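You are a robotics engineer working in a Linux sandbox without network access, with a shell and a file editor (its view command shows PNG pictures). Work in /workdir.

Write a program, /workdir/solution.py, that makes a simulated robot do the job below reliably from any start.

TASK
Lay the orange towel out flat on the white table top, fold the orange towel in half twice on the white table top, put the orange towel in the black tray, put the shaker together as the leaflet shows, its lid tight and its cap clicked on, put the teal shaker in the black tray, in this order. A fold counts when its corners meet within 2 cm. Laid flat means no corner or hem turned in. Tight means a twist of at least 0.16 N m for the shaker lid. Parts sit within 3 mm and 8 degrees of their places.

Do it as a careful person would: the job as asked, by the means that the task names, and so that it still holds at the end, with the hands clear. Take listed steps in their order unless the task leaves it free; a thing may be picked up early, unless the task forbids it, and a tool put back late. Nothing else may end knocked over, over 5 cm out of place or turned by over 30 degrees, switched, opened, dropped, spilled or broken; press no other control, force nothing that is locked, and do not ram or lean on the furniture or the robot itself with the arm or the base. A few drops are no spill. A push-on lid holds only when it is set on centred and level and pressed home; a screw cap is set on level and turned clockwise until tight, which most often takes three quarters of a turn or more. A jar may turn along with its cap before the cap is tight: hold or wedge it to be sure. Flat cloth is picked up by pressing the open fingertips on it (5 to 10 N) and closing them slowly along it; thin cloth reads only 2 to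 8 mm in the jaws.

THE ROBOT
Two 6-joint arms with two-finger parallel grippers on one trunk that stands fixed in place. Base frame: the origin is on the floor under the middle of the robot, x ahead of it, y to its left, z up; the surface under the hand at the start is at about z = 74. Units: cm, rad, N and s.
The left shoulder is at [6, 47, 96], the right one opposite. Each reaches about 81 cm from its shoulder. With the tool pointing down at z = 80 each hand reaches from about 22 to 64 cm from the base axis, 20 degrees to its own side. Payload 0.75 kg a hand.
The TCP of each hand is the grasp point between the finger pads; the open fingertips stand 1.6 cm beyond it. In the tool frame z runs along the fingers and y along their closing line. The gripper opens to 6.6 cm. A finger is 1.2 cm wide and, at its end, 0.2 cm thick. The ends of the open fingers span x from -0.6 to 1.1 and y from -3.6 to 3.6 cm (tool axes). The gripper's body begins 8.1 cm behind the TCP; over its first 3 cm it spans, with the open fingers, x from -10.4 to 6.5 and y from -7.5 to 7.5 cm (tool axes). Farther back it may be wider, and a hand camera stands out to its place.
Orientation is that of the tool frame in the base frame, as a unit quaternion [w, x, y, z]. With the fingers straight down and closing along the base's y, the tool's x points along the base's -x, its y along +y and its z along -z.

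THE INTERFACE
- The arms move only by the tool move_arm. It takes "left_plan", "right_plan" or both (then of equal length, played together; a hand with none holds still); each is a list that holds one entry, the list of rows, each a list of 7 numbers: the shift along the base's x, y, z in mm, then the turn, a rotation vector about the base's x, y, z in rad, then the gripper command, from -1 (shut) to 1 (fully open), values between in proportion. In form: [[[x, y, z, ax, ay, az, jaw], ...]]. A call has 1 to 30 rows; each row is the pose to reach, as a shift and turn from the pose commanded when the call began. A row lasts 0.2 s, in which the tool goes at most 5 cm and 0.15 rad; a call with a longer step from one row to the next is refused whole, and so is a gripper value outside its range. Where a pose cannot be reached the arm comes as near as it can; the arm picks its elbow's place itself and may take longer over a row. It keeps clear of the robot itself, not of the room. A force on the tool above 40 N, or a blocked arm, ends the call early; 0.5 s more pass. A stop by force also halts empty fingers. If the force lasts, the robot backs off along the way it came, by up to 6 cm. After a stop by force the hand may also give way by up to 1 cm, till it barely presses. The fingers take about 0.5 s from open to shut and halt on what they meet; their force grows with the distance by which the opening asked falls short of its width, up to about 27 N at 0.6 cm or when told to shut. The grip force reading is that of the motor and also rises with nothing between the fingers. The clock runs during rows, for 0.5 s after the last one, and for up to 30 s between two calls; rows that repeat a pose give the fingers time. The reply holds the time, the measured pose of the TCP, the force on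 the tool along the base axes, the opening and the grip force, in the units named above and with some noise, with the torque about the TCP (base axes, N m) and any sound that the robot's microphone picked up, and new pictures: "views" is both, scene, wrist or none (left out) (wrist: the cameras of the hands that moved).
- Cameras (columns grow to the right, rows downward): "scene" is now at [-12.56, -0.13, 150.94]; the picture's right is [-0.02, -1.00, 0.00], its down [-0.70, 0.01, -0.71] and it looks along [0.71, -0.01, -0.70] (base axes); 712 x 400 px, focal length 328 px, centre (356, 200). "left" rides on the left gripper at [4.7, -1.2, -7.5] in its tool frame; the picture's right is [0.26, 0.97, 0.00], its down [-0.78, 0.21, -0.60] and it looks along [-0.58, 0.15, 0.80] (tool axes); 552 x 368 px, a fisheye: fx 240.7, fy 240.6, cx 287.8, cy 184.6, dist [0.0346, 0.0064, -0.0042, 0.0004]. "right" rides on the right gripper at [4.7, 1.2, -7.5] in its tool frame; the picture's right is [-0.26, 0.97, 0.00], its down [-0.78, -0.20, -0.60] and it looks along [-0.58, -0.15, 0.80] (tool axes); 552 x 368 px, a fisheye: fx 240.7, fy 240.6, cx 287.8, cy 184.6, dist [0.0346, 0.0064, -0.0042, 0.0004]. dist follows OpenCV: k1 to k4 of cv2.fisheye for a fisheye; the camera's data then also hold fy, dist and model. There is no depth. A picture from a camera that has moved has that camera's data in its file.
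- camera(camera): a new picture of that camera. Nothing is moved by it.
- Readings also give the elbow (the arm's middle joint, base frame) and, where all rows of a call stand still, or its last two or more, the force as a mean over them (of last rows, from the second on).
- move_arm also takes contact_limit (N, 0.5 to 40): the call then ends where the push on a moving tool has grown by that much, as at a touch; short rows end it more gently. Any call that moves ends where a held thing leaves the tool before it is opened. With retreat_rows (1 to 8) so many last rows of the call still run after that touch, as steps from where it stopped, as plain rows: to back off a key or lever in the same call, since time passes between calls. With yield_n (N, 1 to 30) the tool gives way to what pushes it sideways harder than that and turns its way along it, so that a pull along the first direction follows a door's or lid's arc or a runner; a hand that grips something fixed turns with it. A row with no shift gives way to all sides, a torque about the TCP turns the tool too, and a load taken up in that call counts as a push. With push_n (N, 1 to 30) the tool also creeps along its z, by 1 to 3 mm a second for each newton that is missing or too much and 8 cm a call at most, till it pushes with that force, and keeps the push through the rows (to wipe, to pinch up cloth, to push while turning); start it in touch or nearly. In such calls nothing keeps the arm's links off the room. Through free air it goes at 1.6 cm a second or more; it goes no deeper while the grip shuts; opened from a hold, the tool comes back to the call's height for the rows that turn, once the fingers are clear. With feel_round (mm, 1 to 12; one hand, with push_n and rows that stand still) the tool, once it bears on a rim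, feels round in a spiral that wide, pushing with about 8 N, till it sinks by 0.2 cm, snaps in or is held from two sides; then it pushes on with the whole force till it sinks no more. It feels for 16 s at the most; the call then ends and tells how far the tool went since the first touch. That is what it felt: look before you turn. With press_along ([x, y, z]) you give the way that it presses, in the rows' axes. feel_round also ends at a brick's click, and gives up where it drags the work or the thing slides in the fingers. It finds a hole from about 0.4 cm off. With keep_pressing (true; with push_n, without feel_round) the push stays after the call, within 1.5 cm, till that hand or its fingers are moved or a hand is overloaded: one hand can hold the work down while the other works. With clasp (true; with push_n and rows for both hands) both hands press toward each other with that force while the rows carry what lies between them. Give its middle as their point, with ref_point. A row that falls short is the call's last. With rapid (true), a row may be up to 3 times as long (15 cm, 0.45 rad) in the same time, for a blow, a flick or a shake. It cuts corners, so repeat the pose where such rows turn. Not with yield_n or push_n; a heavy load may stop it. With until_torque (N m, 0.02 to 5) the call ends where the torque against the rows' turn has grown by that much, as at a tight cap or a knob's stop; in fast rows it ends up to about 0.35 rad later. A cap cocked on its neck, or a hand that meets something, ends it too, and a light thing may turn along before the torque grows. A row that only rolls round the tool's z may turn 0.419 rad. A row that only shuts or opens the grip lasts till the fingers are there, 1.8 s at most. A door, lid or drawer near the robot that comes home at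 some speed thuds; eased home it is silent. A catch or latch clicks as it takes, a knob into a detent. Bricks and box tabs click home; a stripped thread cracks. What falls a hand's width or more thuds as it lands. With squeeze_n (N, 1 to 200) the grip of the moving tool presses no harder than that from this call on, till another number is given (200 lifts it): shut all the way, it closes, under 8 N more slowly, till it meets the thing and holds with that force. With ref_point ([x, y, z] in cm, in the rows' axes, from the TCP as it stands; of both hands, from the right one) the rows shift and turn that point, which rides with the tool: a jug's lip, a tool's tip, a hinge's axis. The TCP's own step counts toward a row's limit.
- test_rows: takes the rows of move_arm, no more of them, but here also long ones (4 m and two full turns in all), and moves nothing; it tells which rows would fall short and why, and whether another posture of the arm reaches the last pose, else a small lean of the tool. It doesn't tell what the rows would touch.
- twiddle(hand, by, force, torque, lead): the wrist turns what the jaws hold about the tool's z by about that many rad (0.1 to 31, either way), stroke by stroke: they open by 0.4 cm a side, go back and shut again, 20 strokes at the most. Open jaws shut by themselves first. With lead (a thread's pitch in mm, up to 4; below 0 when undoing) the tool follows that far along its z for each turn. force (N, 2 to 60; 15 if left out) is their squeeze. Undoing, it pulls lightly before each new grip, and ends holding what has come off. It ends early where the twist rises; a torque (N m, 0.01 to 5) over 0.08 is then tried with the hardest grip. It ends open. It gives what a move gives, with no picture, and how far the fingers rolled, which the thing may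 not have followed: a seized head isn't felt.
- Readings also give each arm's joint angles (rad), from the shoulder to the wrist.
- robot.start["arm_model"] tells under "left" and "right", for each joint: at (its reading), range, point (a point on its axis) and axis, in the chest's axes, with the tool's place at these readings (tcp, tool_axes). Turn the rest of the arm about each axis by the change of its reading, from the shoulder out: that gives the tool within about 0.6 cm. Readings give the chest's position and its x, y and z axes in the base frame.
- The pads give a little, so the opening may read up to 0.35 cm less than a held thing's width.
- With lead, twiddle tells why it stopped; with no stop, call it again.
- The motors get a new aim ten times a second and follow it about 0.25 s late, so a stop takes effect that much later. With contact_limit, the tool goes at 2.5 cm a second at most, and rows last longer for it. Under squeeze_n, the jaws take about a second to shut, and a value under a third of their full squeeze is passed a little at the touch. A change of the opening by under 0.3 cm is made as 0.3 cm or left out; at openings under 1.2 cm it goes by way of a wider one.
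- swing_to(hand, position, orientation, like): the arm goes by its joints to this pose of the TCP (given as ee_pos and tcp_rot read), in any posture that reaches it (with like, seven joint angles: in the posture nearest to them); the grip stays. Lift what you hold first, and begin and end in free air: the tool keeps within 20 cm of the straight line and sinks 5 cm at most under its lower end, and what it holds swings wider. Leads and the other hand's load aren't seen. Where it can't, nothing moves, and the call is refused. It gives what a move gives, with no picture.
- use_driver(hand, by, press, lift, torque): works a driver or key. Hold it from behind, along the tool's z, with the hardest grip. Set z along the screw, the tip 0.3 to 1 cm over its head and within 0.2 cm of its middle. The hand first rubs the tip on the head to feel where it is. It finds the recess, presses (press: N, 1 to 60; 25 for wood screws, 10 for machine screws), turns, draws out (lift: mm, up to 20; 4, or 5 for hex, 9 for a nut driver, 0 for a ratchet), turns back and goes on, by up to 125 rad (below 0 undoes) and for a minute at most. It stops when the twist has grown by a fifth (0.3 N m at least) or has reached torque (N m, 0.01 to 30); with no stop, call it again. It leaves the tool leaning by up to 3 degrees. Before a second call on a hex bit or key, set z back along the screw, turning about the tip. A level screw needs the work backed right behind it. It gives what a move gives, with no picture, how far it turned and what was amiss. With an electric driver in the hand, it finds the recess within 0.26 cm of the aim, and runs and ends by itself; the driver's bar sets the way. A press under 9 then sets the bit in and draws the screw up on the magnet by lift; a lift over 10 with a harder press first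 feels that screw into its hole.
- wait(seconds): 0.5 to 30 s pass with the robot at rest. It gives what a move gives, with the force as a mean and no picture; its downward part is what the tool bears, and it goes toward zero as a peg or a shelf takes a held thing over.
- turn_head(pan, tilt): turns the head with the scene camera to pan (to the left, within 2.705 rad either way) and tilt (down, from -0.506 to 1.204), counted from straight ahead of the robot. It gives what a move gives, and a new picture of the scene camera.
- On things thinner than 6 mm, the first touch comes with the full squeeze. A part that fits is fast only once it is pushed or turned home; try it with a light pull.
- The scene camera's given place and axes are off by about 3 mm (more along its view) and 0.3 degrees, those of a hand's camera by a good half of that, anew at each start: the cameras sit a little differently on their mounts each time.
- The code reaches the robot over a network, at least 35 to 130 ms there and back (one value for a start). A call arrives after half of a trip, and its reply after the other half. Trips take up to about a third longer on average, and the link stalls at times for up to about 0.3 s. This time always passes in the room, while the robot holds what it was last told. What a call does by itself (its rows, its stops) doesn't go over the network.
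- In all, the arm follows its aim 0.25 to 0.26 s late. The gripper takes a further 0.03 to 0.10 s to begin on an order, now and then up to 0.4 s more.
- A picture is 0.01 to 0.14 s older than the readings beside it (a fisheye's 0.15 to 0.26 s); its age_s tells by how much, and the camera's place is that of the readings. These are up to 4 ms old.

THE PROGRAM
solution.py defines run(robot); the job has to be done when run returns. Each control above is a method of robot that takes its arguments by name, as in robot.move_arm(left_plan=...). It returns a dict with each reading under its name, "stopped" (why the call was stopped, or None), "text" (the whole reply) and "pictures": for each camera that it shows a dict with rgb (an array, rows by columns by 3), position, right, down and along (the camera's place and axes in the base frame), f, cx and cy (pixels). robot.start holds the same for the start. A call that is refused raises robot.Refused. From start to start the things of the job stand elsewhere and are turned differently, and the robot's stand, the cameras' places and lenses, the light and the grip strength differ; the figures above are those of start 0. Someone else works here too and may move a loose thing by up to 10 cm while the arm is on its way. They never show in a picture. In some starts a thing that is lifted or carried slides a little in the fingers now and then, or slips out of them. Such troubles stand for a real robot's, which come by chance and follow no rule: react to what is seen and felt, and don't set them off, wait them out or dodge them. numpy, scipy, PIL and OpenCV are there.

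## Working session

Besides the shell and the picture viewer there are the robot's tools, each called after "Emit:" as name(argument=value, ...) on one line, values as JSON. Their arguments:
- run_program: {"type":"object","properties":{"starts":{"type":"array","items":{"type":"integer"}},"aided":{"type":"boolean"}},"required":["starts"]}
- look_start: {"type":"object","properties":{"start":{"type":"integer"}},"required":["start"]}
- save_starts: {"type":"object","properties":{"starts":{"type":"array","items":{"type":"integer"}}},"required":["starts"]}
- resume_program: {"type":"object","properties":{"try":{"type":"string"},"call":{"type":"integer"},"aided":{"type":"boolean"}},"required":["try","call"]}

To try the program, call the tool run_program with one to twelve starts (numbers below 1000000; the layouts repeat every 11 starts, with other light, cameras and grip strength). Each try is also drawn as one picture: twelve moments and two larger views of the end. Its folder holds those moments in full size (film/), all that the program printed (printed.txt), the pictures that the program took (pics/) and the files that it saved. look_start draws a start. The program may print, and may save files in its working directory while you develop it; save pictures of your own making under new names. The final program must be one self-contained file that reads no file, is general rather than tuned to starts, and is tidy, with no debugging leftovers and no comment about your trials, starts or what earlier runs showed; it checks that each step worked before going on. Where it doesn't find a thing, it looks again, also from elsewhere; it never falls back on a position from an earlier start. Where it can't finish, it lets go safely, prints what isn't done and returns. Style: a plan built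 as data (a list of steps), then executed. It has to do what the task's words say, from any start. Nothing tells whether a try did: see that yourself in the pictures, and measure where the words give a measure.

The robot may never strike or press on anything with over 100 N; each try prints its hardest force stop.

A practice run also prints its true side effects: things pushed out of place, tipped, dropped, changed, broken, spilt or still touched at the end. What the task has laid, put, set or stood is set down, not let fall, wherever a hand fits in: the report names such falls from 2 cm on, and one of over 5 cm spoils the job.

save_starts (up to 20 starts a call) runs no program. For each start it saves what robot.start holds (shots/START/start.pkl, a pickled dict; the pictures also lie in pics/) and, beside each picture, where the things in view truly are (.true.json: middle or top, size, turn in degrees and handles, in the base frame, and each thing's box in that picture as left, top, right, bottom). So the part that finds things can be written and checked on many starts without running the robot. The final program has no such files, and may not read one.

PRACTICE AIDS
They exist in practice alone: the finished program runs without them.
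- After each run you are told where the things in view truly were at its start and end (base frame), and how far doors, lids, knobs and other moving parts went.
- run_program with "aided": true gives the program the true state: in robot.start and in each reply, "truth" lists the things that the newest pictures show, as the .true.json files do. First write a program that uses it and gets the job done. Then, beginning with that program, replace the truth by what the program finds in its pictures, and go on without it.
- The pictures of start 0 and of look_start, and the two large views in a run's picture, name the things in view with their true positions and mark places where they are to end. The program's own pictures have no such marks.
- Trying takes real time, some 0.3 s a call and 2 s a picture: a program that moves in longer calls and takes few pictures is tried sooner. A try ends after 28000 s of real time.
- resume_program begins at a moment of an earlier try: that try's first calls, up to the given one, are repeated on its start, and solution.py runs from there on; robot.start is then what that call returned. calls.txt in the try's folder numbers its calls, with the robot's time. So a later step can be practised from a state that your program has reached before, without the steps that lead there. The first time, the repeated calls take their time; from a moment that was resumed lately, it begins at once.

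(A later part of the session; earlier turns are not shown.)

```bash
cd /workdir && sed -n '/^def page_turn/,$p' src/g_cloth.py | grep -A14 "^def is_"; cat dev/x7.py
```

```text
def is_strip(job):
    return lies_as(survey(job, 2 * CLOTH), TOWEL[1] / 2 + 0.2, TOWEL[0], 1.2)


def end_pinch(job, box, depth, opening, lean, height):
    """Take the right end of the folded towel in the middle, aiming anew from close by."""
    arm = job.rig.right
    across = unit(box[0] + box[1] - box[2] - box[3])
    ahead = np.cross(across, UP)

    def pinch(corner):
        return {arm: Pinch(corner - 7.5 * ahead + depth * across, tool(bearing(ahead), lean, bearing(across)),
                           opening, 0.57 * depth * across)}

    seen = corner_near(hover(job, pinch(box[2]))[arm], box[2], unit(across - ahead), height)
--
def is_folded(job):
    return lies_as(survey(job, 3 * CLOTH), TOWEL[1] / 2 + 1.0, TOWEL[0] / 2, 1.6)


def stow_towel(job):
    """Lift the folded towel by its last fold and lay it in the near half of the tray."""
    rig, bench, arm = job.rig, job.bench, job.rig.right
    box = survey(job, 3 * CLOTH).rectangle()
    bench.find_tray(rig.scene())
    ahead, across = end_pinch(job, box, 2.8, 6.0, 12, 3 * CLOTH)
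    start = at(arm.tips, TABLE)
    tow(job, {arm: [arm.touching(start + over * across + up * UP, bearing(ahead))
                    for over, up in ((1, 8), (5, 17), (7, 27))]}, speed=6)
    middle, along, length, _ = bench.tray
    spine = middle - (length / 2 - 6.0) * heading(along)
def cs(job,tag):
    v=keep(_scene(job.rig),tag+'_scene'); c=np.array(job.rig.robot.truth['orange towel']['own_corners'])
    print('  ',tag,c.tolist(),job.rig.robot.truth['orange towel']['top_z'],' '.join('%s%s o%.2f'%(a.side[0],a.tips.round(1),a.opening) for a in job.rig.arms if a.p[0]>26)); return v
def release(job,poses,onward,w=3.5):
    rig=job.rig; cmd={}
    for a,(p,R) in poses.items():
        up=R[:,1]*np.sign(-R[:,1]@onward); sh=np.arange(1,7)/6
        cmd[a]=(a.aims([(p+s*w/2*max(up[2],0)*UP+s*.5*onward,R,None) for s in sh]),[jaw_for(s*w) for s in sh])
    rig.send(cmd); cs(job,'open')
    for a in poses: rig.look(a)
    rig.follow({a:[(a.p+2*onward+1*UP,a.R),(a.p+2.5*onward+6*UP,a.R)] for a in poses},speed=4); cs(job,'off')
    for a in poses: rig.look(a)
def nearest(view,point,inward,h=CLOTH,reach=4):
    cn=[c for c in Outline(view,WORK,h).corners() if c.inward@inward>.75 and norm(c.point-point)<reach]
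    return min(cn,key=lambda c:norm(c.point-point),default=None)
class Flap:
    """The part of the towel that a hand turns over onto a corner; `reach` is the cloth from the fold to the fingers."""
    def __init__(self,arm,corner,onward,inward,aside,half,layers,lean):
        self.arm,self.corner,self.onward,self.inward,self.aside,self.half,self.layers=arm,corner,onward,inward,aside,half,layers
        self.reach=half-3.2; self.lean=lean; self.yaw=bearing(inward)
    def pose(self,along,up,lean=1.0):
        point=self.corner+self.aside*self.inward+(along-self.half)*self.onward+up*UP
        for l in range(int(lean*self.lean),-30,-3):
            R=tool(self.yaw,l,bearing(-self.onward))
            if self.arm.reaches(point-R@TIPS,R,2.5): break
        return point-R@TIPS,R
    def rising(self): r=self.reach; return [self.pose(a*r,u*r,0) for a,u in((-.75,.35),(-.55,.65),(-.3,.85),(0,.95))]
    def halfway(self): r=self.reach+1.2*self.layers; return [self.pose(.55*r,.6*r,.5)]
    def falling(self): r=self.reach; return [self.pose(.85*r,.3*r+.6*self.layers,.8),self.pose(r+SLACK[self.layers],.6+.8*self.layers)]
    def excess(self,view):
        grid=Grid.around(self.corner-.5*self.half*self.onward,.5*self.half+9)
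        K=Outline(view,grid,self.layers*CLOTH).tip(unit(self.onward-self.inward),self.corner)
        E=Outline(view,grid,2*self.layers*CLOTH).tip(unit(-self.onward-.5*self.inward),self.corner-self.half*self.onward)
        if K is None or E is None: print('     unseen',K,E); return 0.0
        self.corner=K.point; ex=(K.point-E.point)@self.onward-self.half
        print('     K',K.point[:2],round(K.flaw,2),'E',E.point[:2],round(E.flaw,2),'reach %.2f excess %.2f'%(self.reach,ex)); return ex
SLACK={1:.3,2:.3}
def turn_over(job,flaps,view_for):
    tow(job,{f.arm:f.rising() for f in flaps},speed=6); cs(job,'top')
    for f in flaps: f.excess(view_for(f.arm))
    for k in range(4):
        tow(job,{f.arm:f.halfway() for f in flaps},speed=5); cs(job,'half')
        ex=[f.excess(view_for(f.arm)) for f in flaps]
        if max(ex)<.15 or k==3: break
        for f,e in zip(flaps,ex): f.reach+=np.clip(.9*e,0,1.5)
    for f,e in zip(flaps,ex): f.reach+=e
    tow(job,{f.arm:f.falling() for f in flaps},speed=5); cs(job,'end')
    release(job,{f.arm:f.falling()[-1] for f in flaps},flaps[0].onward,3.0+.5*flaps[0].layers)
def fold1(job,skew=1.0,half=14.5):
    rig=job.rig; left,right=rig.arms
    o=survey(job); box=o.rectangle()
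    ahead,across=unit(box[1]+box[2]-box[0]-box[3]),unit(box[0]+box[1]-box[2]-box[3])
    cn=o.corners(); box=np.array([min(cn,key=lambda c:norm(c.point-b)).point for b in box]); print('corners',box[:,:2].round(1).tolist())
    near,far={left:box[0],right:box[3]},{left:box[1],right:box[2]}
    def pinches():
        out={}
        for arm,corner in far.items():
            for l in range(0,30,2):
                p=Pinch(corner-2.0*ahead-1.5*arm.sign*across,tool(bearing(ahead)-90*arm.sign,l,bearing(ahead)-90*arm.sign),3.6,-1.2*ahead)
                if p.fits(job.bench,arm): break
            out[arm]=p
        return out
    for arm,view in hover(job,pinches()).items():
        seen=corner_near(view,far[arm],unit(-ahead-arm.sign*across))
        if seen: far[arm]=seen.point
    pinch_up(job,pinches()); v=cs(job,'pinched')
    for arm in near:
        c=nearest(v,near[arm],unit(ahead-arm.sign*across))
        if c: near[arm]=c.point
    inset=(norm(near[left]-near[right])-norm(far[left]-far[right])+2.6)/2
    turn_over(job,[Flap(arm,near[arm],-ahead,-arm.sign*across,inset-arm.sign*skew,half,1,28) for arm in near],rig.look)
def fold2(job,side=6.6,half=22.0):
    rig=job.rig; arm=rig.right
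    o=survey(job,2*CLOTH); box=o.rectangle()
    across=unit(box[0]+box[1]-box[2]-box[3]); ahead=np.cross(across,UP)
    def pinch(c): return {arm:Pinch(c+side*ahead+2.3*across,tool(bearing(ahead),12,bearing(across)),4.2,1.3*across)}
    seen=corner_near(hover(job,pinch(box[3]))[arm],box[3],unit(across+ahead),2*CLOTH); print('end',box[3],seen and seen.point)
    pinch_up(job,pinch(seen.point if seen else box[3])); cs(job,'pinched'); rig.look(arm)
    start=at(arm.tips,TABLE)
    tow(job,{arm:[arm.touching(start-b*across+u*UP,bearing(ahead)) for b,u in((1,6),(7,10),(18,12))]},speed=6); v=cs(job,'dragged')
    c=Outline(v,WORK,2*CLOTH).tip(unit(across-ahead),box[0]-20*across)
    f=Flap(arm,c.point,across,ahead,side-.3,half,2,15)
    f.rising=lambda r=f.rising: r()[1:]
    turn_over(job,[f],lambda a:_scene(rig))
def stow(job):
    rig,bench,arm=job.rig,job.bench,job.rig.right
    box=survey(job,3*CLOTH).rectangle(); bench.find_tray(rig.scene())
    across=unit(box[0]+box[1]-box[2]-box[3]); ahead=np.cross(across,UP)
    pin={arm:Pinch((box[2]+box[3])/2+2.8*across,tool(bearing(ahead),12,bearing(across)),6.0,1.6*across)}
    hover(job,pin); pinch_up(job,pin); cs(job,'pinched'); rig.look(arm)
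    start=at(arm.tips,TABLE)
    tow(job,{arm:[arm.touching(start+o*across+u*UP,bearing(ahead)) for o,u in((1,8),(5,17),(7,27))]},speed=6); cs(job,'hung'); rig.look(arm)
    middle,along,length,_=bench.tray; spine=middle-(length/2-6.0)*heading(along)
    def over(places): return {arm:[arm.touching(spine+o*heading(along)+u*UP,along-90) for o,u in places]}
    tow(job,over([(22,27)]),speed=8); rig.call('wait',seconds=1.5); cs(job,'over')
    tow(job,over([(21.5,22.5),(14,18)]),speed=6); cs(job,'touch'); rig.look(arm)
    tow(job,over([(5.5,10),(0,2.6)]),speed=6); cs(job,'down'); rig.look(arm)
    release(job,{arm:arm.pose()},-.3*heading(along),5.0)
def main(robot):
    job=resume_auto(robot)
    fold1(job); is_strip(job); tw(job,'fold1'); mark(job,'fold1')
    fold2(job); is_folded(job); tw(job,'fold2'); mark(job,'fold2')
    stow(job); job.bench.park(); tw(job,'stow')
```

```bash
cd /workdir && ls && wc -l src/*.py dev/*.py
```

```text
bak
dev
pics
runs
shots
solution.py
src
start0
tmp
   166 src/a_core.py
   399 src/b_rig.py
   231 src/c_see.py
   221 src/d_bench.py
   183 src/e_parts.py
   141 src/f_towel.py
   397 src/g_cloth.py
   398 src/h_shaker.py
    20 src/i_plan.py
    35 dev/base0.py
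    62 dev/base1.py
    17 dev/brief.py
     3 dev/build.py
    13 dev/cam0.py
    37 dev/common.py
    19 dev/dry.py
    90 dev/harness.py
     7 dev/last.py
    41 dev/lib.py
    20 dev/mos.py
     8 dev/pairs.py
     5 dev/show.py
    52 dev/tw.py
     8 dev/two.py
    41 dev/x1.py
     7 dev/x10.py
    19 dev/x2.py
    11 dev/x3.py
     6 dev/x4.py
    81 dev/x5.py
     6 dev/x6.py
   103 dev/x7.py
    97 dev/x7_old.py
     9 dev/x8.py
    11 dev/x9.py
  2964 total
```

```bash
cd /workdir && cat src/a_core.py src/b_rig.py
```

```text
"""Spread, fold and stow a towel, then build a shaker and stow it, with two arms.

Units are cm, N and degrees (joints: rad) in the robot's base frame. The job is the
list PLAN at the end of this file; run() executes it step by step.
"""
import itertools

import cv2
import numpy as np
from scipy import ndimage
from scipy.optimize import least_squares
from scipy.spatial.transform import Rotation

UP = np.array([0.0, 0.0, 1.0])
FINGERS_DOWN = np.diag([-1.0, 1.0, -1.0])
TIP = 1.6                 # the fingertips stand this far beyond the TCP
PAD = 0.25                # the middle of the pads lies this far along the tool's x
TIPS = np.array([PAD, 0.0, TIP])
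FULL_OPENING = 6.6


class Trouble(Exception):
    """A step cannot be finished."""


# ---------------------------------------------------------------- geometry

def unit(v):
    v = np.asarray(v, float)
    return v / np.maximum(np.linalg.norm(v, axis=-1, keepdims=True), 1e-12)


def norm(v):
    return float(np.linalg.norm(v))


def expm(rotvec):
    return cv2.Rodrigues(np.asarray(rotvec, float))[0]


def logm(R):
    return Rotation.from_matrix(R).as_rotvec()


def turn(axis, degrees):
    return expm(unit(axis) * np.radians(degrees))


def heading(degrees):
    return np.array([np.cos(np.radians(degrees)), np.sin(np.radians(degrees)), 0.0])


def bearing(v):
    return float(np.degrees(np.arctan2(v[1], v[0])))


def wrap(degrees, period=360.0):
    return (degrees + period / 2) % period - period / 2


def at(point, z):
    return np.array([point[0], point[1], z], float)


def tool(yaw=0.0, lean=0.0, toward=None):
    """Fingers down, hand camera looking along `yaw`, fingertips leant toward a bearing."""
    side = heading((yaw if toward is None else toward) - 90)
    return turn(side, lean) @ turn(UP, yaw) @ FINGERS_DOWN


# ---------------------------------------------------------------- cameras

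class View:
    """A picture together with the pose and the lens of its camera."""

    def __init__(self, picture, position=None, axes=None, hand=None):
        self.picture, self.hand, self.labels = picture, hand, None
        self.rgb = np.ascontiguousarray(picture["rgb"], np.uint8)
        self.p = np.array(picture["position"], float) if position is None else position
        self.R = camera_axes(picture) if axes is None else axes
        self.focal = np.array([picture["f"], picture.get("fy", picture["f"])], float)
        self.centre = np.array([picture["cx"], picture["cy"]], float) - 0.5
        self.fisheye = picture.get("model") == "fisheye"
        self.dist = np.array(picture["dist"], float) if self.fisheye else None

    def _bend(self, angle):
        return angle * np.polyval(np.r_[self.dist[::-1], 1.0], angle ** 2)

    def project(self, points):
        q = (np.asarray(points, float) - self.p) @ self.R
        if not self.fisheye:
            return q[..., :2] / np.maximum(q[..., 2:], 1e-6) * self.focal + self.centre
        r = np.maximum(np.hypot(q[..., 0], q[..., 1]), 1e-9)
        scale = self._bend(np.minimum(np.arctan2(r, q[..., 2]), 1.7)) / r
        return q[..., :2] * scale[..., None] * self.focal + self.centre

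    def own_rays(self, pixels):
        xy = (np.asarray(pixels, float) - self.centre) / self.focal
        if not self.fisheye:
            return unit(np.concatenate([xy, np.ones_like(xy[..., :1])], -1))
        r = np.maximum(np.linalg.norm(xy, axis=-1, keepdims=True), 1e-9)
        angles = np.linspace(0, 1.6, 400)
        angle = np.interp(r, self._bend(angles), angles)
        return np.concatenate([xy / r * np.sin(angle), np.cos(angle)], -1)

    def rays(self, pixels):
        return self.own_rays(pixels) @ self.R.T

    def on_level(self, pixels, z):
        """Where the rays through these pixels meet the level plane at height z."""
        d = self.rays(pixels)
        return self.p + d * ((z - self.p[2]) / np.minimum(d[..., 2:], -1e-3))

    def sample(self, image, pixels):
        grid = np.asarray(pixels, np.float32).reshape(-1, pixels.shape[-2], 2)
        out = cv2.remap(image, grid, None, cv2.INTER_LINEAR, borderMode=cv2.BORDER_CONSTANT)
        return out.reshape(pixels.shape[:-1] + image.shape[2:])


def camera_axes(picture):
    axes = np.array([picture["right"], picture["down"], picture["along"]], float).T
    return Rotation.from_matrix(axes).as_matrix()


# ---------------------------------------------------------------- arms

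class Kinematics:
    """The arm as its motors read it."""

    def __init__(self, model, chest):
        self.used = [i for i, a in enumerate(model["axis"]) if norm(a) > 0.5]
        self.zero = np.array(model["at"])[self.used]
        self.points = np.array(model["point"])[self.used] + chest
        self.axes = unit(np.array(model["axis"])[self.used])
        self.tcp = np.array(model["tcp"]) + chest
        self.R = Rotation.from_matrix(np.array(model["tool_axes"]).T).as_matrix()
        self.low, self.high = (np.array(model["range"])[self.used] + [0.02, -0.02]).T
        self.low[2] = 0.48        # the elbow stays short of stretched
        self.shoulder = self.points[1]

    def forward(self, q):
        R, t, axes, points = np.eye(3), np.zeros(3), [], []
        for axis, point, angle in zip(self.axes, self.points, q - self.zero):
            axes.append(R @ axis)
            points.append(R @ point + t)
            Q = expm(axis * angle)
            t, R = t + R @ (point - Q @ point), R @ Q
        p, axes = R @ self.tcp + t, np.array(axes)
        return p, R @ self.R, np.vstack([np.cross(axes, p - np.array(points)).T, axes.T])

    def inverse(self, p, R, q, offsets):
        """Joint angles near q that give this pose, or None."""
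        for _ in range(50):
            p1, R1, J = self.forward(q + offsets)
            miss = np.r_[p - p1, 20 * logm(R @ R1.T)]
            if norm(miss) < 0.005:
                return q
            J[3:] *= 20
            step = J.T @ np.linalg.solve(J @ J.T + 0.5 * np.eye(6), miss)
            q = np.clip(q + step * min(1, 0.3 / max(abs(step).max(), 1e-9)), self.low, self.high)
        return q if norm(miss) < 0.1 else None

    def levers(self, q):
        """How far the hand's weight hangs out from each joint, in m."""
        _, R, J = self.forward(q)
        return (J[:3] + np.cross(J[3:].T, -12 * R[:, 2] - 2 * R[:, 0]).T)[2] / 100


class Arm:
    """One arm: its readings, its calibration and the friction in its joints."""

    BAND = np.array([4.0, 12.0, 8.5, 2.0, 2.4, 4.5]) * 1e-3    # dead band of each joint
    SAG = np.array([0.0, 42.0, 35.0, 0.0, 0.0, 0.0]) * 1e-3    # droop per metre of lever
    WEIGHT = 18.0                                              # the load that this droop stands for

    def __init__(self, side, start):
        self.side = side
        self.sign = 1.0 if side == "left" else -1.0
        self.kin = Kinematics(start["arm_model"][side], np.array(start["chest position"]))
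        self.offsets, self.shift = np.zeros(6), np.zeros(3)
        self.read(start)
        self.aim = self.q + self.sag(self.q)
        self.jaw = 1.0
        picture = start["pictures"][side]
        p, R = self.pose()
        self.camera_p, self.camera_R = R.T @ (picture["position"] - p), R.T @ camera_axes(picture)

    def read(self, reply):
        self.q = np.array(reply[self.side + "_joint angles"])[self.kin.used]
        self.opening = reply[self.side + "_opening"]

    def sag(self, q):
        return self.SAG * self.kin.levers(q)

    def pose(self, q=None):
        p, R, _ = self.kin.forward((self.q if q is None else q) + self.offsets)
        return p + self.shift, R

    @property
    def p(self):
        return self.pose()[0]

    @property
    def R(self):
        return self.pose()[1]

    def solve(self, p, R, q=None):
        if q is None:
            away = p - self.kin.shoulder
            q = np.array([-self.sign * np.arctan2(away[1], away[0]), 0.3, 1.3, 0.0, 1.3, 0.0])
            R0 = self.kin.forward(q)[1]
            q[5] = self.kin.forward(q)[2][3:, 5] @ logm(R @ R0.T)
        return self.kin.inverse(p - self.shift, R, q, self.offsets)

    def outward(self, p):
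        return bearing(p[:2] - self.kin.shoulder[:2])

    def reaches(self, p, R, spare=1.0):
        """Whether the arm gets there with this much to spare, and without a straight wrist."""
        p = np.asarray(p, float)
        q = self.solve(p + spare * unit(p - self.kin.shoulder), R)
        return q is not None and abs(q[4]) > 0.22

    def touching(self, point, yaw=None):
        """The most upright pose that has the fingertips at this point."""
        outward = self.outward(point)
        for lean in range(0, 91, 3):
            R = tool(outward if yaw is None else yaw, lean, outward)
            if self.reaches(point - R @ TIPS, R):
                return point - R @ TIPS, R
        raise Trouble(f"the {self.side} hand cannot reach {np.round(point)}")

    @property
    def tips(self):
        return self.p + self.R @ TIPS

    @property
    def holding(self):
        return self.jaw < -0.9 and self.opening > 0.1

    def bearing_down(self, force):
        """The joint command that makes the tool press straight down from where it is."""
        return self.q + self.sag(self.q) - self.SAG * self.kin.forward(self.q)[2][2] / 100 * force / self.WEIGHT

    def view(self, picture, q=None):
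        p, R = self.pose(q)
        opening = self.opening if q is None else FULL_OPENING
        return View(picture, p + R @ self.camera_p, R @ self.camera_R, (p, R, opening))

    def route(self, poses):
        """From here through these poses: in straight lines, or by the joints where the arm cannot follow those."""
        route, q = [self.pose()], self.q
        for p, R in poses:
            p, end = np.asarray(p, float), q
            for pose in glide([route[-1], (p, R)], 12):
                end = None if end is None else self.solve(*pose, end)
            if end is None:
                end = self.solve(p, R)
                if end is None:
                    raise Trouble(f"the {self.side} hand cannot reach {np.round(p)}")
                route += [self.pose(q + share * (end - q)) for share in np.arange(1, 10) / 10]
            route.append((p, R))
            q = end
        return route

    def aims(self, path):
        """Joint commands that make the tool follow the path in spite of droop and friction."""
        q, rest = self.q, self.q
        slack = np.clip((self.aim - q - self.sag(q)) / self.BAND, -1, 1)
        aims = []
        for p, R, _ in path:
            q = self.solve(p, R, q)
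            if q is None:
                raise Trouble(f"the {self.side} hand cannot reach {np.round(p)}")
            moves = abs(q - rest) > 0.0008
            slack, rest = np.where(moves, np.sign(q - rest), slack), np.where(moves, q, rest)
            aims.append(rest + self.sag(rest) + self.BAND * slack)
        return aims

    def rows(self, aims, jaws):
        p0, R0, _ = self.kin.forward(self.aim)
        poses = [self.kin.forward(aim) for aim in aims]
        return [[float(v) for v in np.r_[10 * (p - p0), logm(R @ R0.T), jaw]]
                for (p, R, _), jaw in zip(poses, jaws)]

    def loosen(self):
        """In free air the command lies within the dead band of the reading."""
        rest = self.q + self.sag(self.q)
        self.aim = rest + np.clip(self.aim - rest, -self.BAND, self.BAND)


def jaw_for(opening):
    return float(np.clip(2 * opening / FULL_OPENING - 1, -1, 1))


def rows_needed(poses, speed):
    length = sum(norm(b[0] - a[0]) for a, b in zip(poses, poses[1:]))
    angle = sum(norm(logm(b[1] @ a[1].T)) for a, b in zip(poses, poses[1:]))
    return int(np.ceil(1.25 * max(length / (0.2 * speed), angle / 0.1, 0.7)))


def glide(poses, count):
    """`count` poses along the polyline through these, easing in and out."""
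    spans = [max(norm(b[0] - a[0]), 25 * norm(logm(b[1] @ a[1].T)), 1e-6)
             for a, b in zip(poses, poses[1:])]
    marks = np.r_[0, np.cumsum(spans)] / sum(spans)
    t = (np.arange(count) + 0.5) / count
    pace = np.minimum(1, np.minimum(t, 1 - t) / 0.18 + 0.05)
    out = []
    for s in np.cumsum(pace) / pace.sum():
        k = min(np.searchsorted(marks, s) - 1, len(spans) - 1)
        u = (s - marks[k]) / (marks[k + 1] - marks[k])
        (p0, R0), (p1, R1) = poses[k], poses[k + 1]
        out.append((p0 + u * (p1 - p0), expm(u * logm(R1 @ R0.T)) @ R0))
    return out


class Rig:
    """The robot, moved in calibrated coordinates."""

    def __init__(self, robot):
        self.robot = robot
        self.left, self.right = Arm("left", robot.start), Arm("right", robot.start)
        self.arms = (self.left, self.right)
        self.scene_shift, self.scene_turn = np.zeros(3), np.eye(3)
        self.reply = robot.start
        self.heard = ""

    def other(self, arm):
        return self.right if arm is self.left else self.left

    def call(self, name, **arguments):
        try:
            self.reply = getattr(self.robot, name)(**arguments)
        except self.robot.Refused as refusal:
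            raise Trouble(f"{name} was refused: {refusal}")
        for arm in self.arms:
            arm.read(self.reply)
        self.heard += str(self.reply.get("heard") or "")
        return self.reply

    def send(self, commands, free=True, **options):
        """Play joint commands, {arm: (aims, jaws)}; tell whether all rows ran."""
        count = max(len(aims) for aims, _ in commands.values())
        for first in range(0, count, 30):
            steps = range(first, min(first + 30, count))
            parts = {arm: ([aims[min(k, len(aims) - 1)] for k in steps],
                           [jaws[min(k, len(jaws) - 1)] for k in steps])
                     for arm, (aims, jaws) in commands.items()}
            plans = {arm.side + "_plan": [arm.rows(*part)] for arm, part in parts.items()}
            stopped = self.call("move_arm", **plans, **options)["stopped"]
            for arm, (aims, jaws) in parts.items():
                arm.aim = arm.q + arm.sag(arm.q) if stopped else aims[-1]
                arm.jaw = jaws[-1]
            if stopped:
                return False
        for arm in commands:
            if free:
                arm.loosen()
        return True

    def follow(self, routes, speed=12.0, opening=None, hold=1, free=True, **options):
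        """Move the hands together, each through its list of (position, axes)."""
        routes = {arm: arm.route(poses) for arm, poses in routes.items()}
        count = max(rows_needed(poses, speed) for poses in routes.values())
        for _ in range(4):
            commands = {}
            for arm, poses in routes.items():
                jaw = arm.jaw if opening is None else jaw_for(opening)
                path = [(p, R, jaw) for p, R in glide(poses, count)]
                path += path[-1:] * hold
                commands[arm] = (arm.aims(path), [jaw] * len(path))
            if all(self.steps_fit(arm, aims) for arm, (aims, _) in commands.items()):
                break
            count = int(count * 1.4) + 1
        return self.send(commands, free, **options)

    @staticmethod
    def steps_fit(arm, aims):
        poses = [arm.kin.forward(aim) for aim in [arm.aim] + aims]
        return all(norm(b[0] - a[0]) < 4.8 and norm(logm(b[1] @ a[1].T)) < 0.145
                   for a, b in zip(poses, poses[1:]))

    def move(self, arm, p=None, R=None, **options):
        pose = (arm.p if p is None else p, arm.R if R is None else R)
        return self.follow({arm: [pose]}, **options)

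    def settle(self, arm, p, R, within=0.08, **options):
        """Move there and correct until the readings agree."""
        for _ in range(4):
            if not self.move(arm, p, R, **options):
                return False
            if norm(arm.p - p) < within and norm(logm(arm.R @ R.T)) < 0.012:
                break
        return True

    def creep(self, arm, p, R):
        """A short, exact step: each joint keeps the lead that it needed on the step before."""
        goal = arm.solve(p, R, arm.q)
        if goal is None:
            raise Trouble(f"the {arm.side} hand cannot reach {np.round(p)}")
        lack, lead = goal - arm.q, arm.aim - arm.q - arm.sag(arm.q)
        way = np.sign(lack) * (abs(lack) > 0.0007)
        lead = np.where(way == 0, 0.7 * lead, way * np.clip(way * lead, 0.7 * arm.BAND, 1.4 * arm.BAND))
        return self.steer(arm, goal + arm.sag(goal) + lead, 2 + int(2 * norm(p - arm.p)))

    def sink(self, arm, p, R, lag=0.45):
        """Creep straight down to a pose; tell whether nothing held the hand up."""
        for z in np.linspace(arm.p[2], p[2], 2 + int(abs(arm.p[2] - p[2]) / 0.7))[1:]:
            if not self.creep(arm, at(p, z), R) or arm.p[2] > z + lag:
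                return False
        if norm(arm.p - p) > 0.15:
            self.creep(arm, p, R)
        return norm(arm.p - p) < 0.35

    def swing(self, arm, p, R):
        """Go there by the joints, which may take the wrist through its straight position."""
        q = arm.solve(p, R)
        if q is None:
            raise Trouble(f"the {arm.side} hand cannot reach {np.round(p)}")
        aim, like = q + arm.sag(q), np.zeros(7)
        like[arm.kin.used] = aim
        p, R, _ = arm.kin.forward(aim)
        self.call("swing_to", hand=arm.side, position=p.tolist(), like=like.tolist(),
                  orientation=np.roll(Rotation.from_matrix(R).as_quat(), 1).tolist())
        arm.aim = aim
        arm.loosen()

    def steer(self, arm, aim, rows, **options):
        """Change the joint command evenly, over so many rows."""
        aims = list(np.linspace(arm.aim, aim, rows + 1)[1:]) + [aim]
        return self.send({arm: (aims, [arm.jaw] * len(aims))}, free=False, **options)

    def grip(self, arms, opening, rows=1, **options):
        """Change only the opening, over so many rows."""
        commands = {}
        for arm in arms:
            jaws = np.linspace(arm.jaw, jaw_for(opening), rows + 1)[1:]
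            commands[arm] = ([arm.aim] * (rows + 2), list(jaws))
        return self.send(commands, free=False, **options)

    def picture(self, camera):
        return self.robot.camera(camera=camera)["pictures"][camera]

    def look(self, arm):
        return arm.view(self.picture(arm.side))

    def scene(self, picture=None):
        picture = picture or self.picture("scene")
        return View(picture, picture["position"] + self.scene_shift,
                    self.scene_turn @ camera_axes(picture))


# ---------------------------------------------------------------- calibration

TABLE = 74.0              # the calibrated frame is tied to the table top by touch


def features(view):
    grey = cv2.cvtColor(view.rgb, cv2.COLOR_RGB2GRAY)
    dark = (grey < 0.3 * np.percentile(grey, 90)).astype(np.uint8)
    robot_body = cv2.morphologyEx(dark, cv2.MORPH_OPEN, np.ones((21 if view.fisheye else 13,) * 2))
    sift = cv2.SIFT_create(contrastThreshold=0.015)
    points, codes = sift.detectAndCompute(grey, 1 - cv2.dilate(robot_body, np.ones((9, 9))))
    if len(points) < 2:
        return np.zeros((0, 3)), np.zeros((0, 128))
    pixels = np.array([point.pt for point in points]) - 0.25
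    return view.own_rays(pixels), np.sqrt(codes / codes.sum(1, keepdims=True))


def match_views(views):
    """Pairs of rays, in camera axes, that two pictures have to the same spot."""
    found = [features(view) for view in views]
    pairs = []
    for i, j in itertools.combinations(range(len(views)), 2):
        (rays_i, codes_i), (rays_j, codes_j) = found[i], found[j]
        if min(len(rays_i), len(rays_j)) < 2:
            continue
        a, b = rays_i @ views[i].R.T, rays_j @ views[j].R.T
        spots = views[i].p + a * (TABLE + 3 - views[i].p[2]) / np.minimum(a[:, 2:], -0.05)
        near = unit(spots - views[j].p) @ b.T > np.cos(np.radians(22))
        likeness = np.where(near, codes_i @ codes_j.T, 0)
        best = likeness.argmax(1)
        second, first = np.sqrt(np.maximum(2 - 2 * np.sort(likeness, 1)[:, -2:], 0)).T
        mutual = likeness.argmax(0)[best] == np.arange(len(a))
        for k in np.nonzero(mutual & (first < 0.75 * second) & (first < 0.49))[0]:
            pairs.append((i, j, rays_i[k], rays_j[best[k]]))
    return [np.array(column) for column in zip(*pairs)]


def fingertips(arm, pictures):
    """The sharp corners of the open fingers: (place in the tool frame, pixel)."""
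    light = np.max([p["rgb"].mean(2) / np.percentile(p["rgb"], 90) for p in pictures], 0).astype(np.float32)
    view = View(pictures[0], arm.camera_p, arm.camera_R)
    steps = np.arange(-13, 13, 0.2)
    for side in (-1, 1):
        corner = np.array([0.83, side * 3.35, TIP])
        guess = view.project(corner)
        way = unit(guess - view.project(corner + [-0.6, side * 0.15, -0.8]))
        grid = guess + np.stack(np.meshgrid(steps, steps), -1)
        patch = view.sample(light, grid)
        dark = grid[patch < np.percentile(patch, [3, 80]).mean()]
        yield corner, dark[dark @ way > (dark @ way).max() - 0.5].mean(0)


class Calibration:
    """Joint offsets and camera mounts, from what the cameras see in common and from touches."""

    HAND = np.r_[np.radians([1.5, 1, 1, 3, 3, 3]), [0.3] * 3, np.radians([0.2] * 3), [0.12] * 3]
    SPREAD = np.r_[HAND, HAND, np.radians([0.3] * 3), [0.3] * 3]

    def __init__(self, rig, shots, scene_picture):
        self.rig, self.shots, self.scene_picture = rig, shots, scene_picture
        self.mounts = [(arm.camera_p, arm.camera_R) for arm in rig.arms]
        self.touches = []
        self.tips = []
        for arm in rig.arms:
            own = [picture for owner, _, picture in shots if owner is arm]
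            self.tips += [(arm, own[0], corner, pixel) for corner, pixel in fingertips(arm, own)]
        self.x = np.zeros(len(self.SPREAD))
        self.pairs = match_views(self.views())
        if not self.pairs:
            raise Trouble("the cameras see nothing in common")

    def views(self):
        return [arm.view(picture, q) for arm, q, picture in self.shots] + [self.rig.scene(self.scene_picture)]

    def adopt(self, x):
        x = x * self.SPREAD
        for arm, (p, R), own in zip(self.rig.arms, self.mounts, x[:30].reshape(2, 15)):
            arm.offsets, arm.shift = own[:6], own[6:9]
            arm.camera_R, arm.camera_p = expm(own[9:12]) @ R, p + own[12:]
        self.rig.scene_turn, self.rig.scene_shift = expm(x[30:33]), x[33:]

    def misses(self, x):
        """By how many pixels each pair of rays fails to meet."""
        self.adopt(x)
        views = self.views()
        places, axes = np.array([v.p for v in views]), np.array([v.R for v in views])
        i, j, a, b = self.pairs
        a, b = np.einsum("nij,nj->ni", axes[i], a), np.einsum("nij,nj->ni", axes[j], b)
        base = unit(places[j] - places[i])
        na, nb = np.cross(base, a), np.cross(base, b)
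        return 240 * (na * b).sum(1) / np.sqrt((na ** 2).sum(1) + (nb ** 2).sum(1) + 1e-9)

    def fit(self, scales):
        def residuals(x):
            seen = self.misses(x) * weights
            felt = [(lowest_tip(*arm.pose(q), 0.0) - TABLE) / 0.03 for arm, q in self.touches]
            tips = [View(picture, arm.camera_p, arm.camera_R).project(corner) - pixel
                    for arm, picture, corner, pixel in self.tips]
            return np.r_[seen, felt, np.ravel(tips) / 0.6, x]

        for scale in scales:
            weights = 1 / (1 + (self.misses(self.x) / scale) ** 2) / max(scale, 1.5)
            self.x = least_squares(residuals, self.x, max_nfev=3).x
        good = abs(self.misses(self.x)) < 1.2
        owners = np.array([arm.side for arm, _, _ in self.shots] + ["scene"])
        return {side: int((good & ((owners[self.pairs[0]] == side) | (owners[self.pairs[1]] == side))).sum())
                for side in ("left", "right", "scene")}


def lowest_tip(p, R, opening):
    """The height of the lowest corner of the fingertips."""
    return p[2] + TIP * R[2, 2] + min(0.83 * R[2, 0], -0.3 * R[2, 0]) - (opening / 2 + 0.2) * abs(R[2, 1])
```

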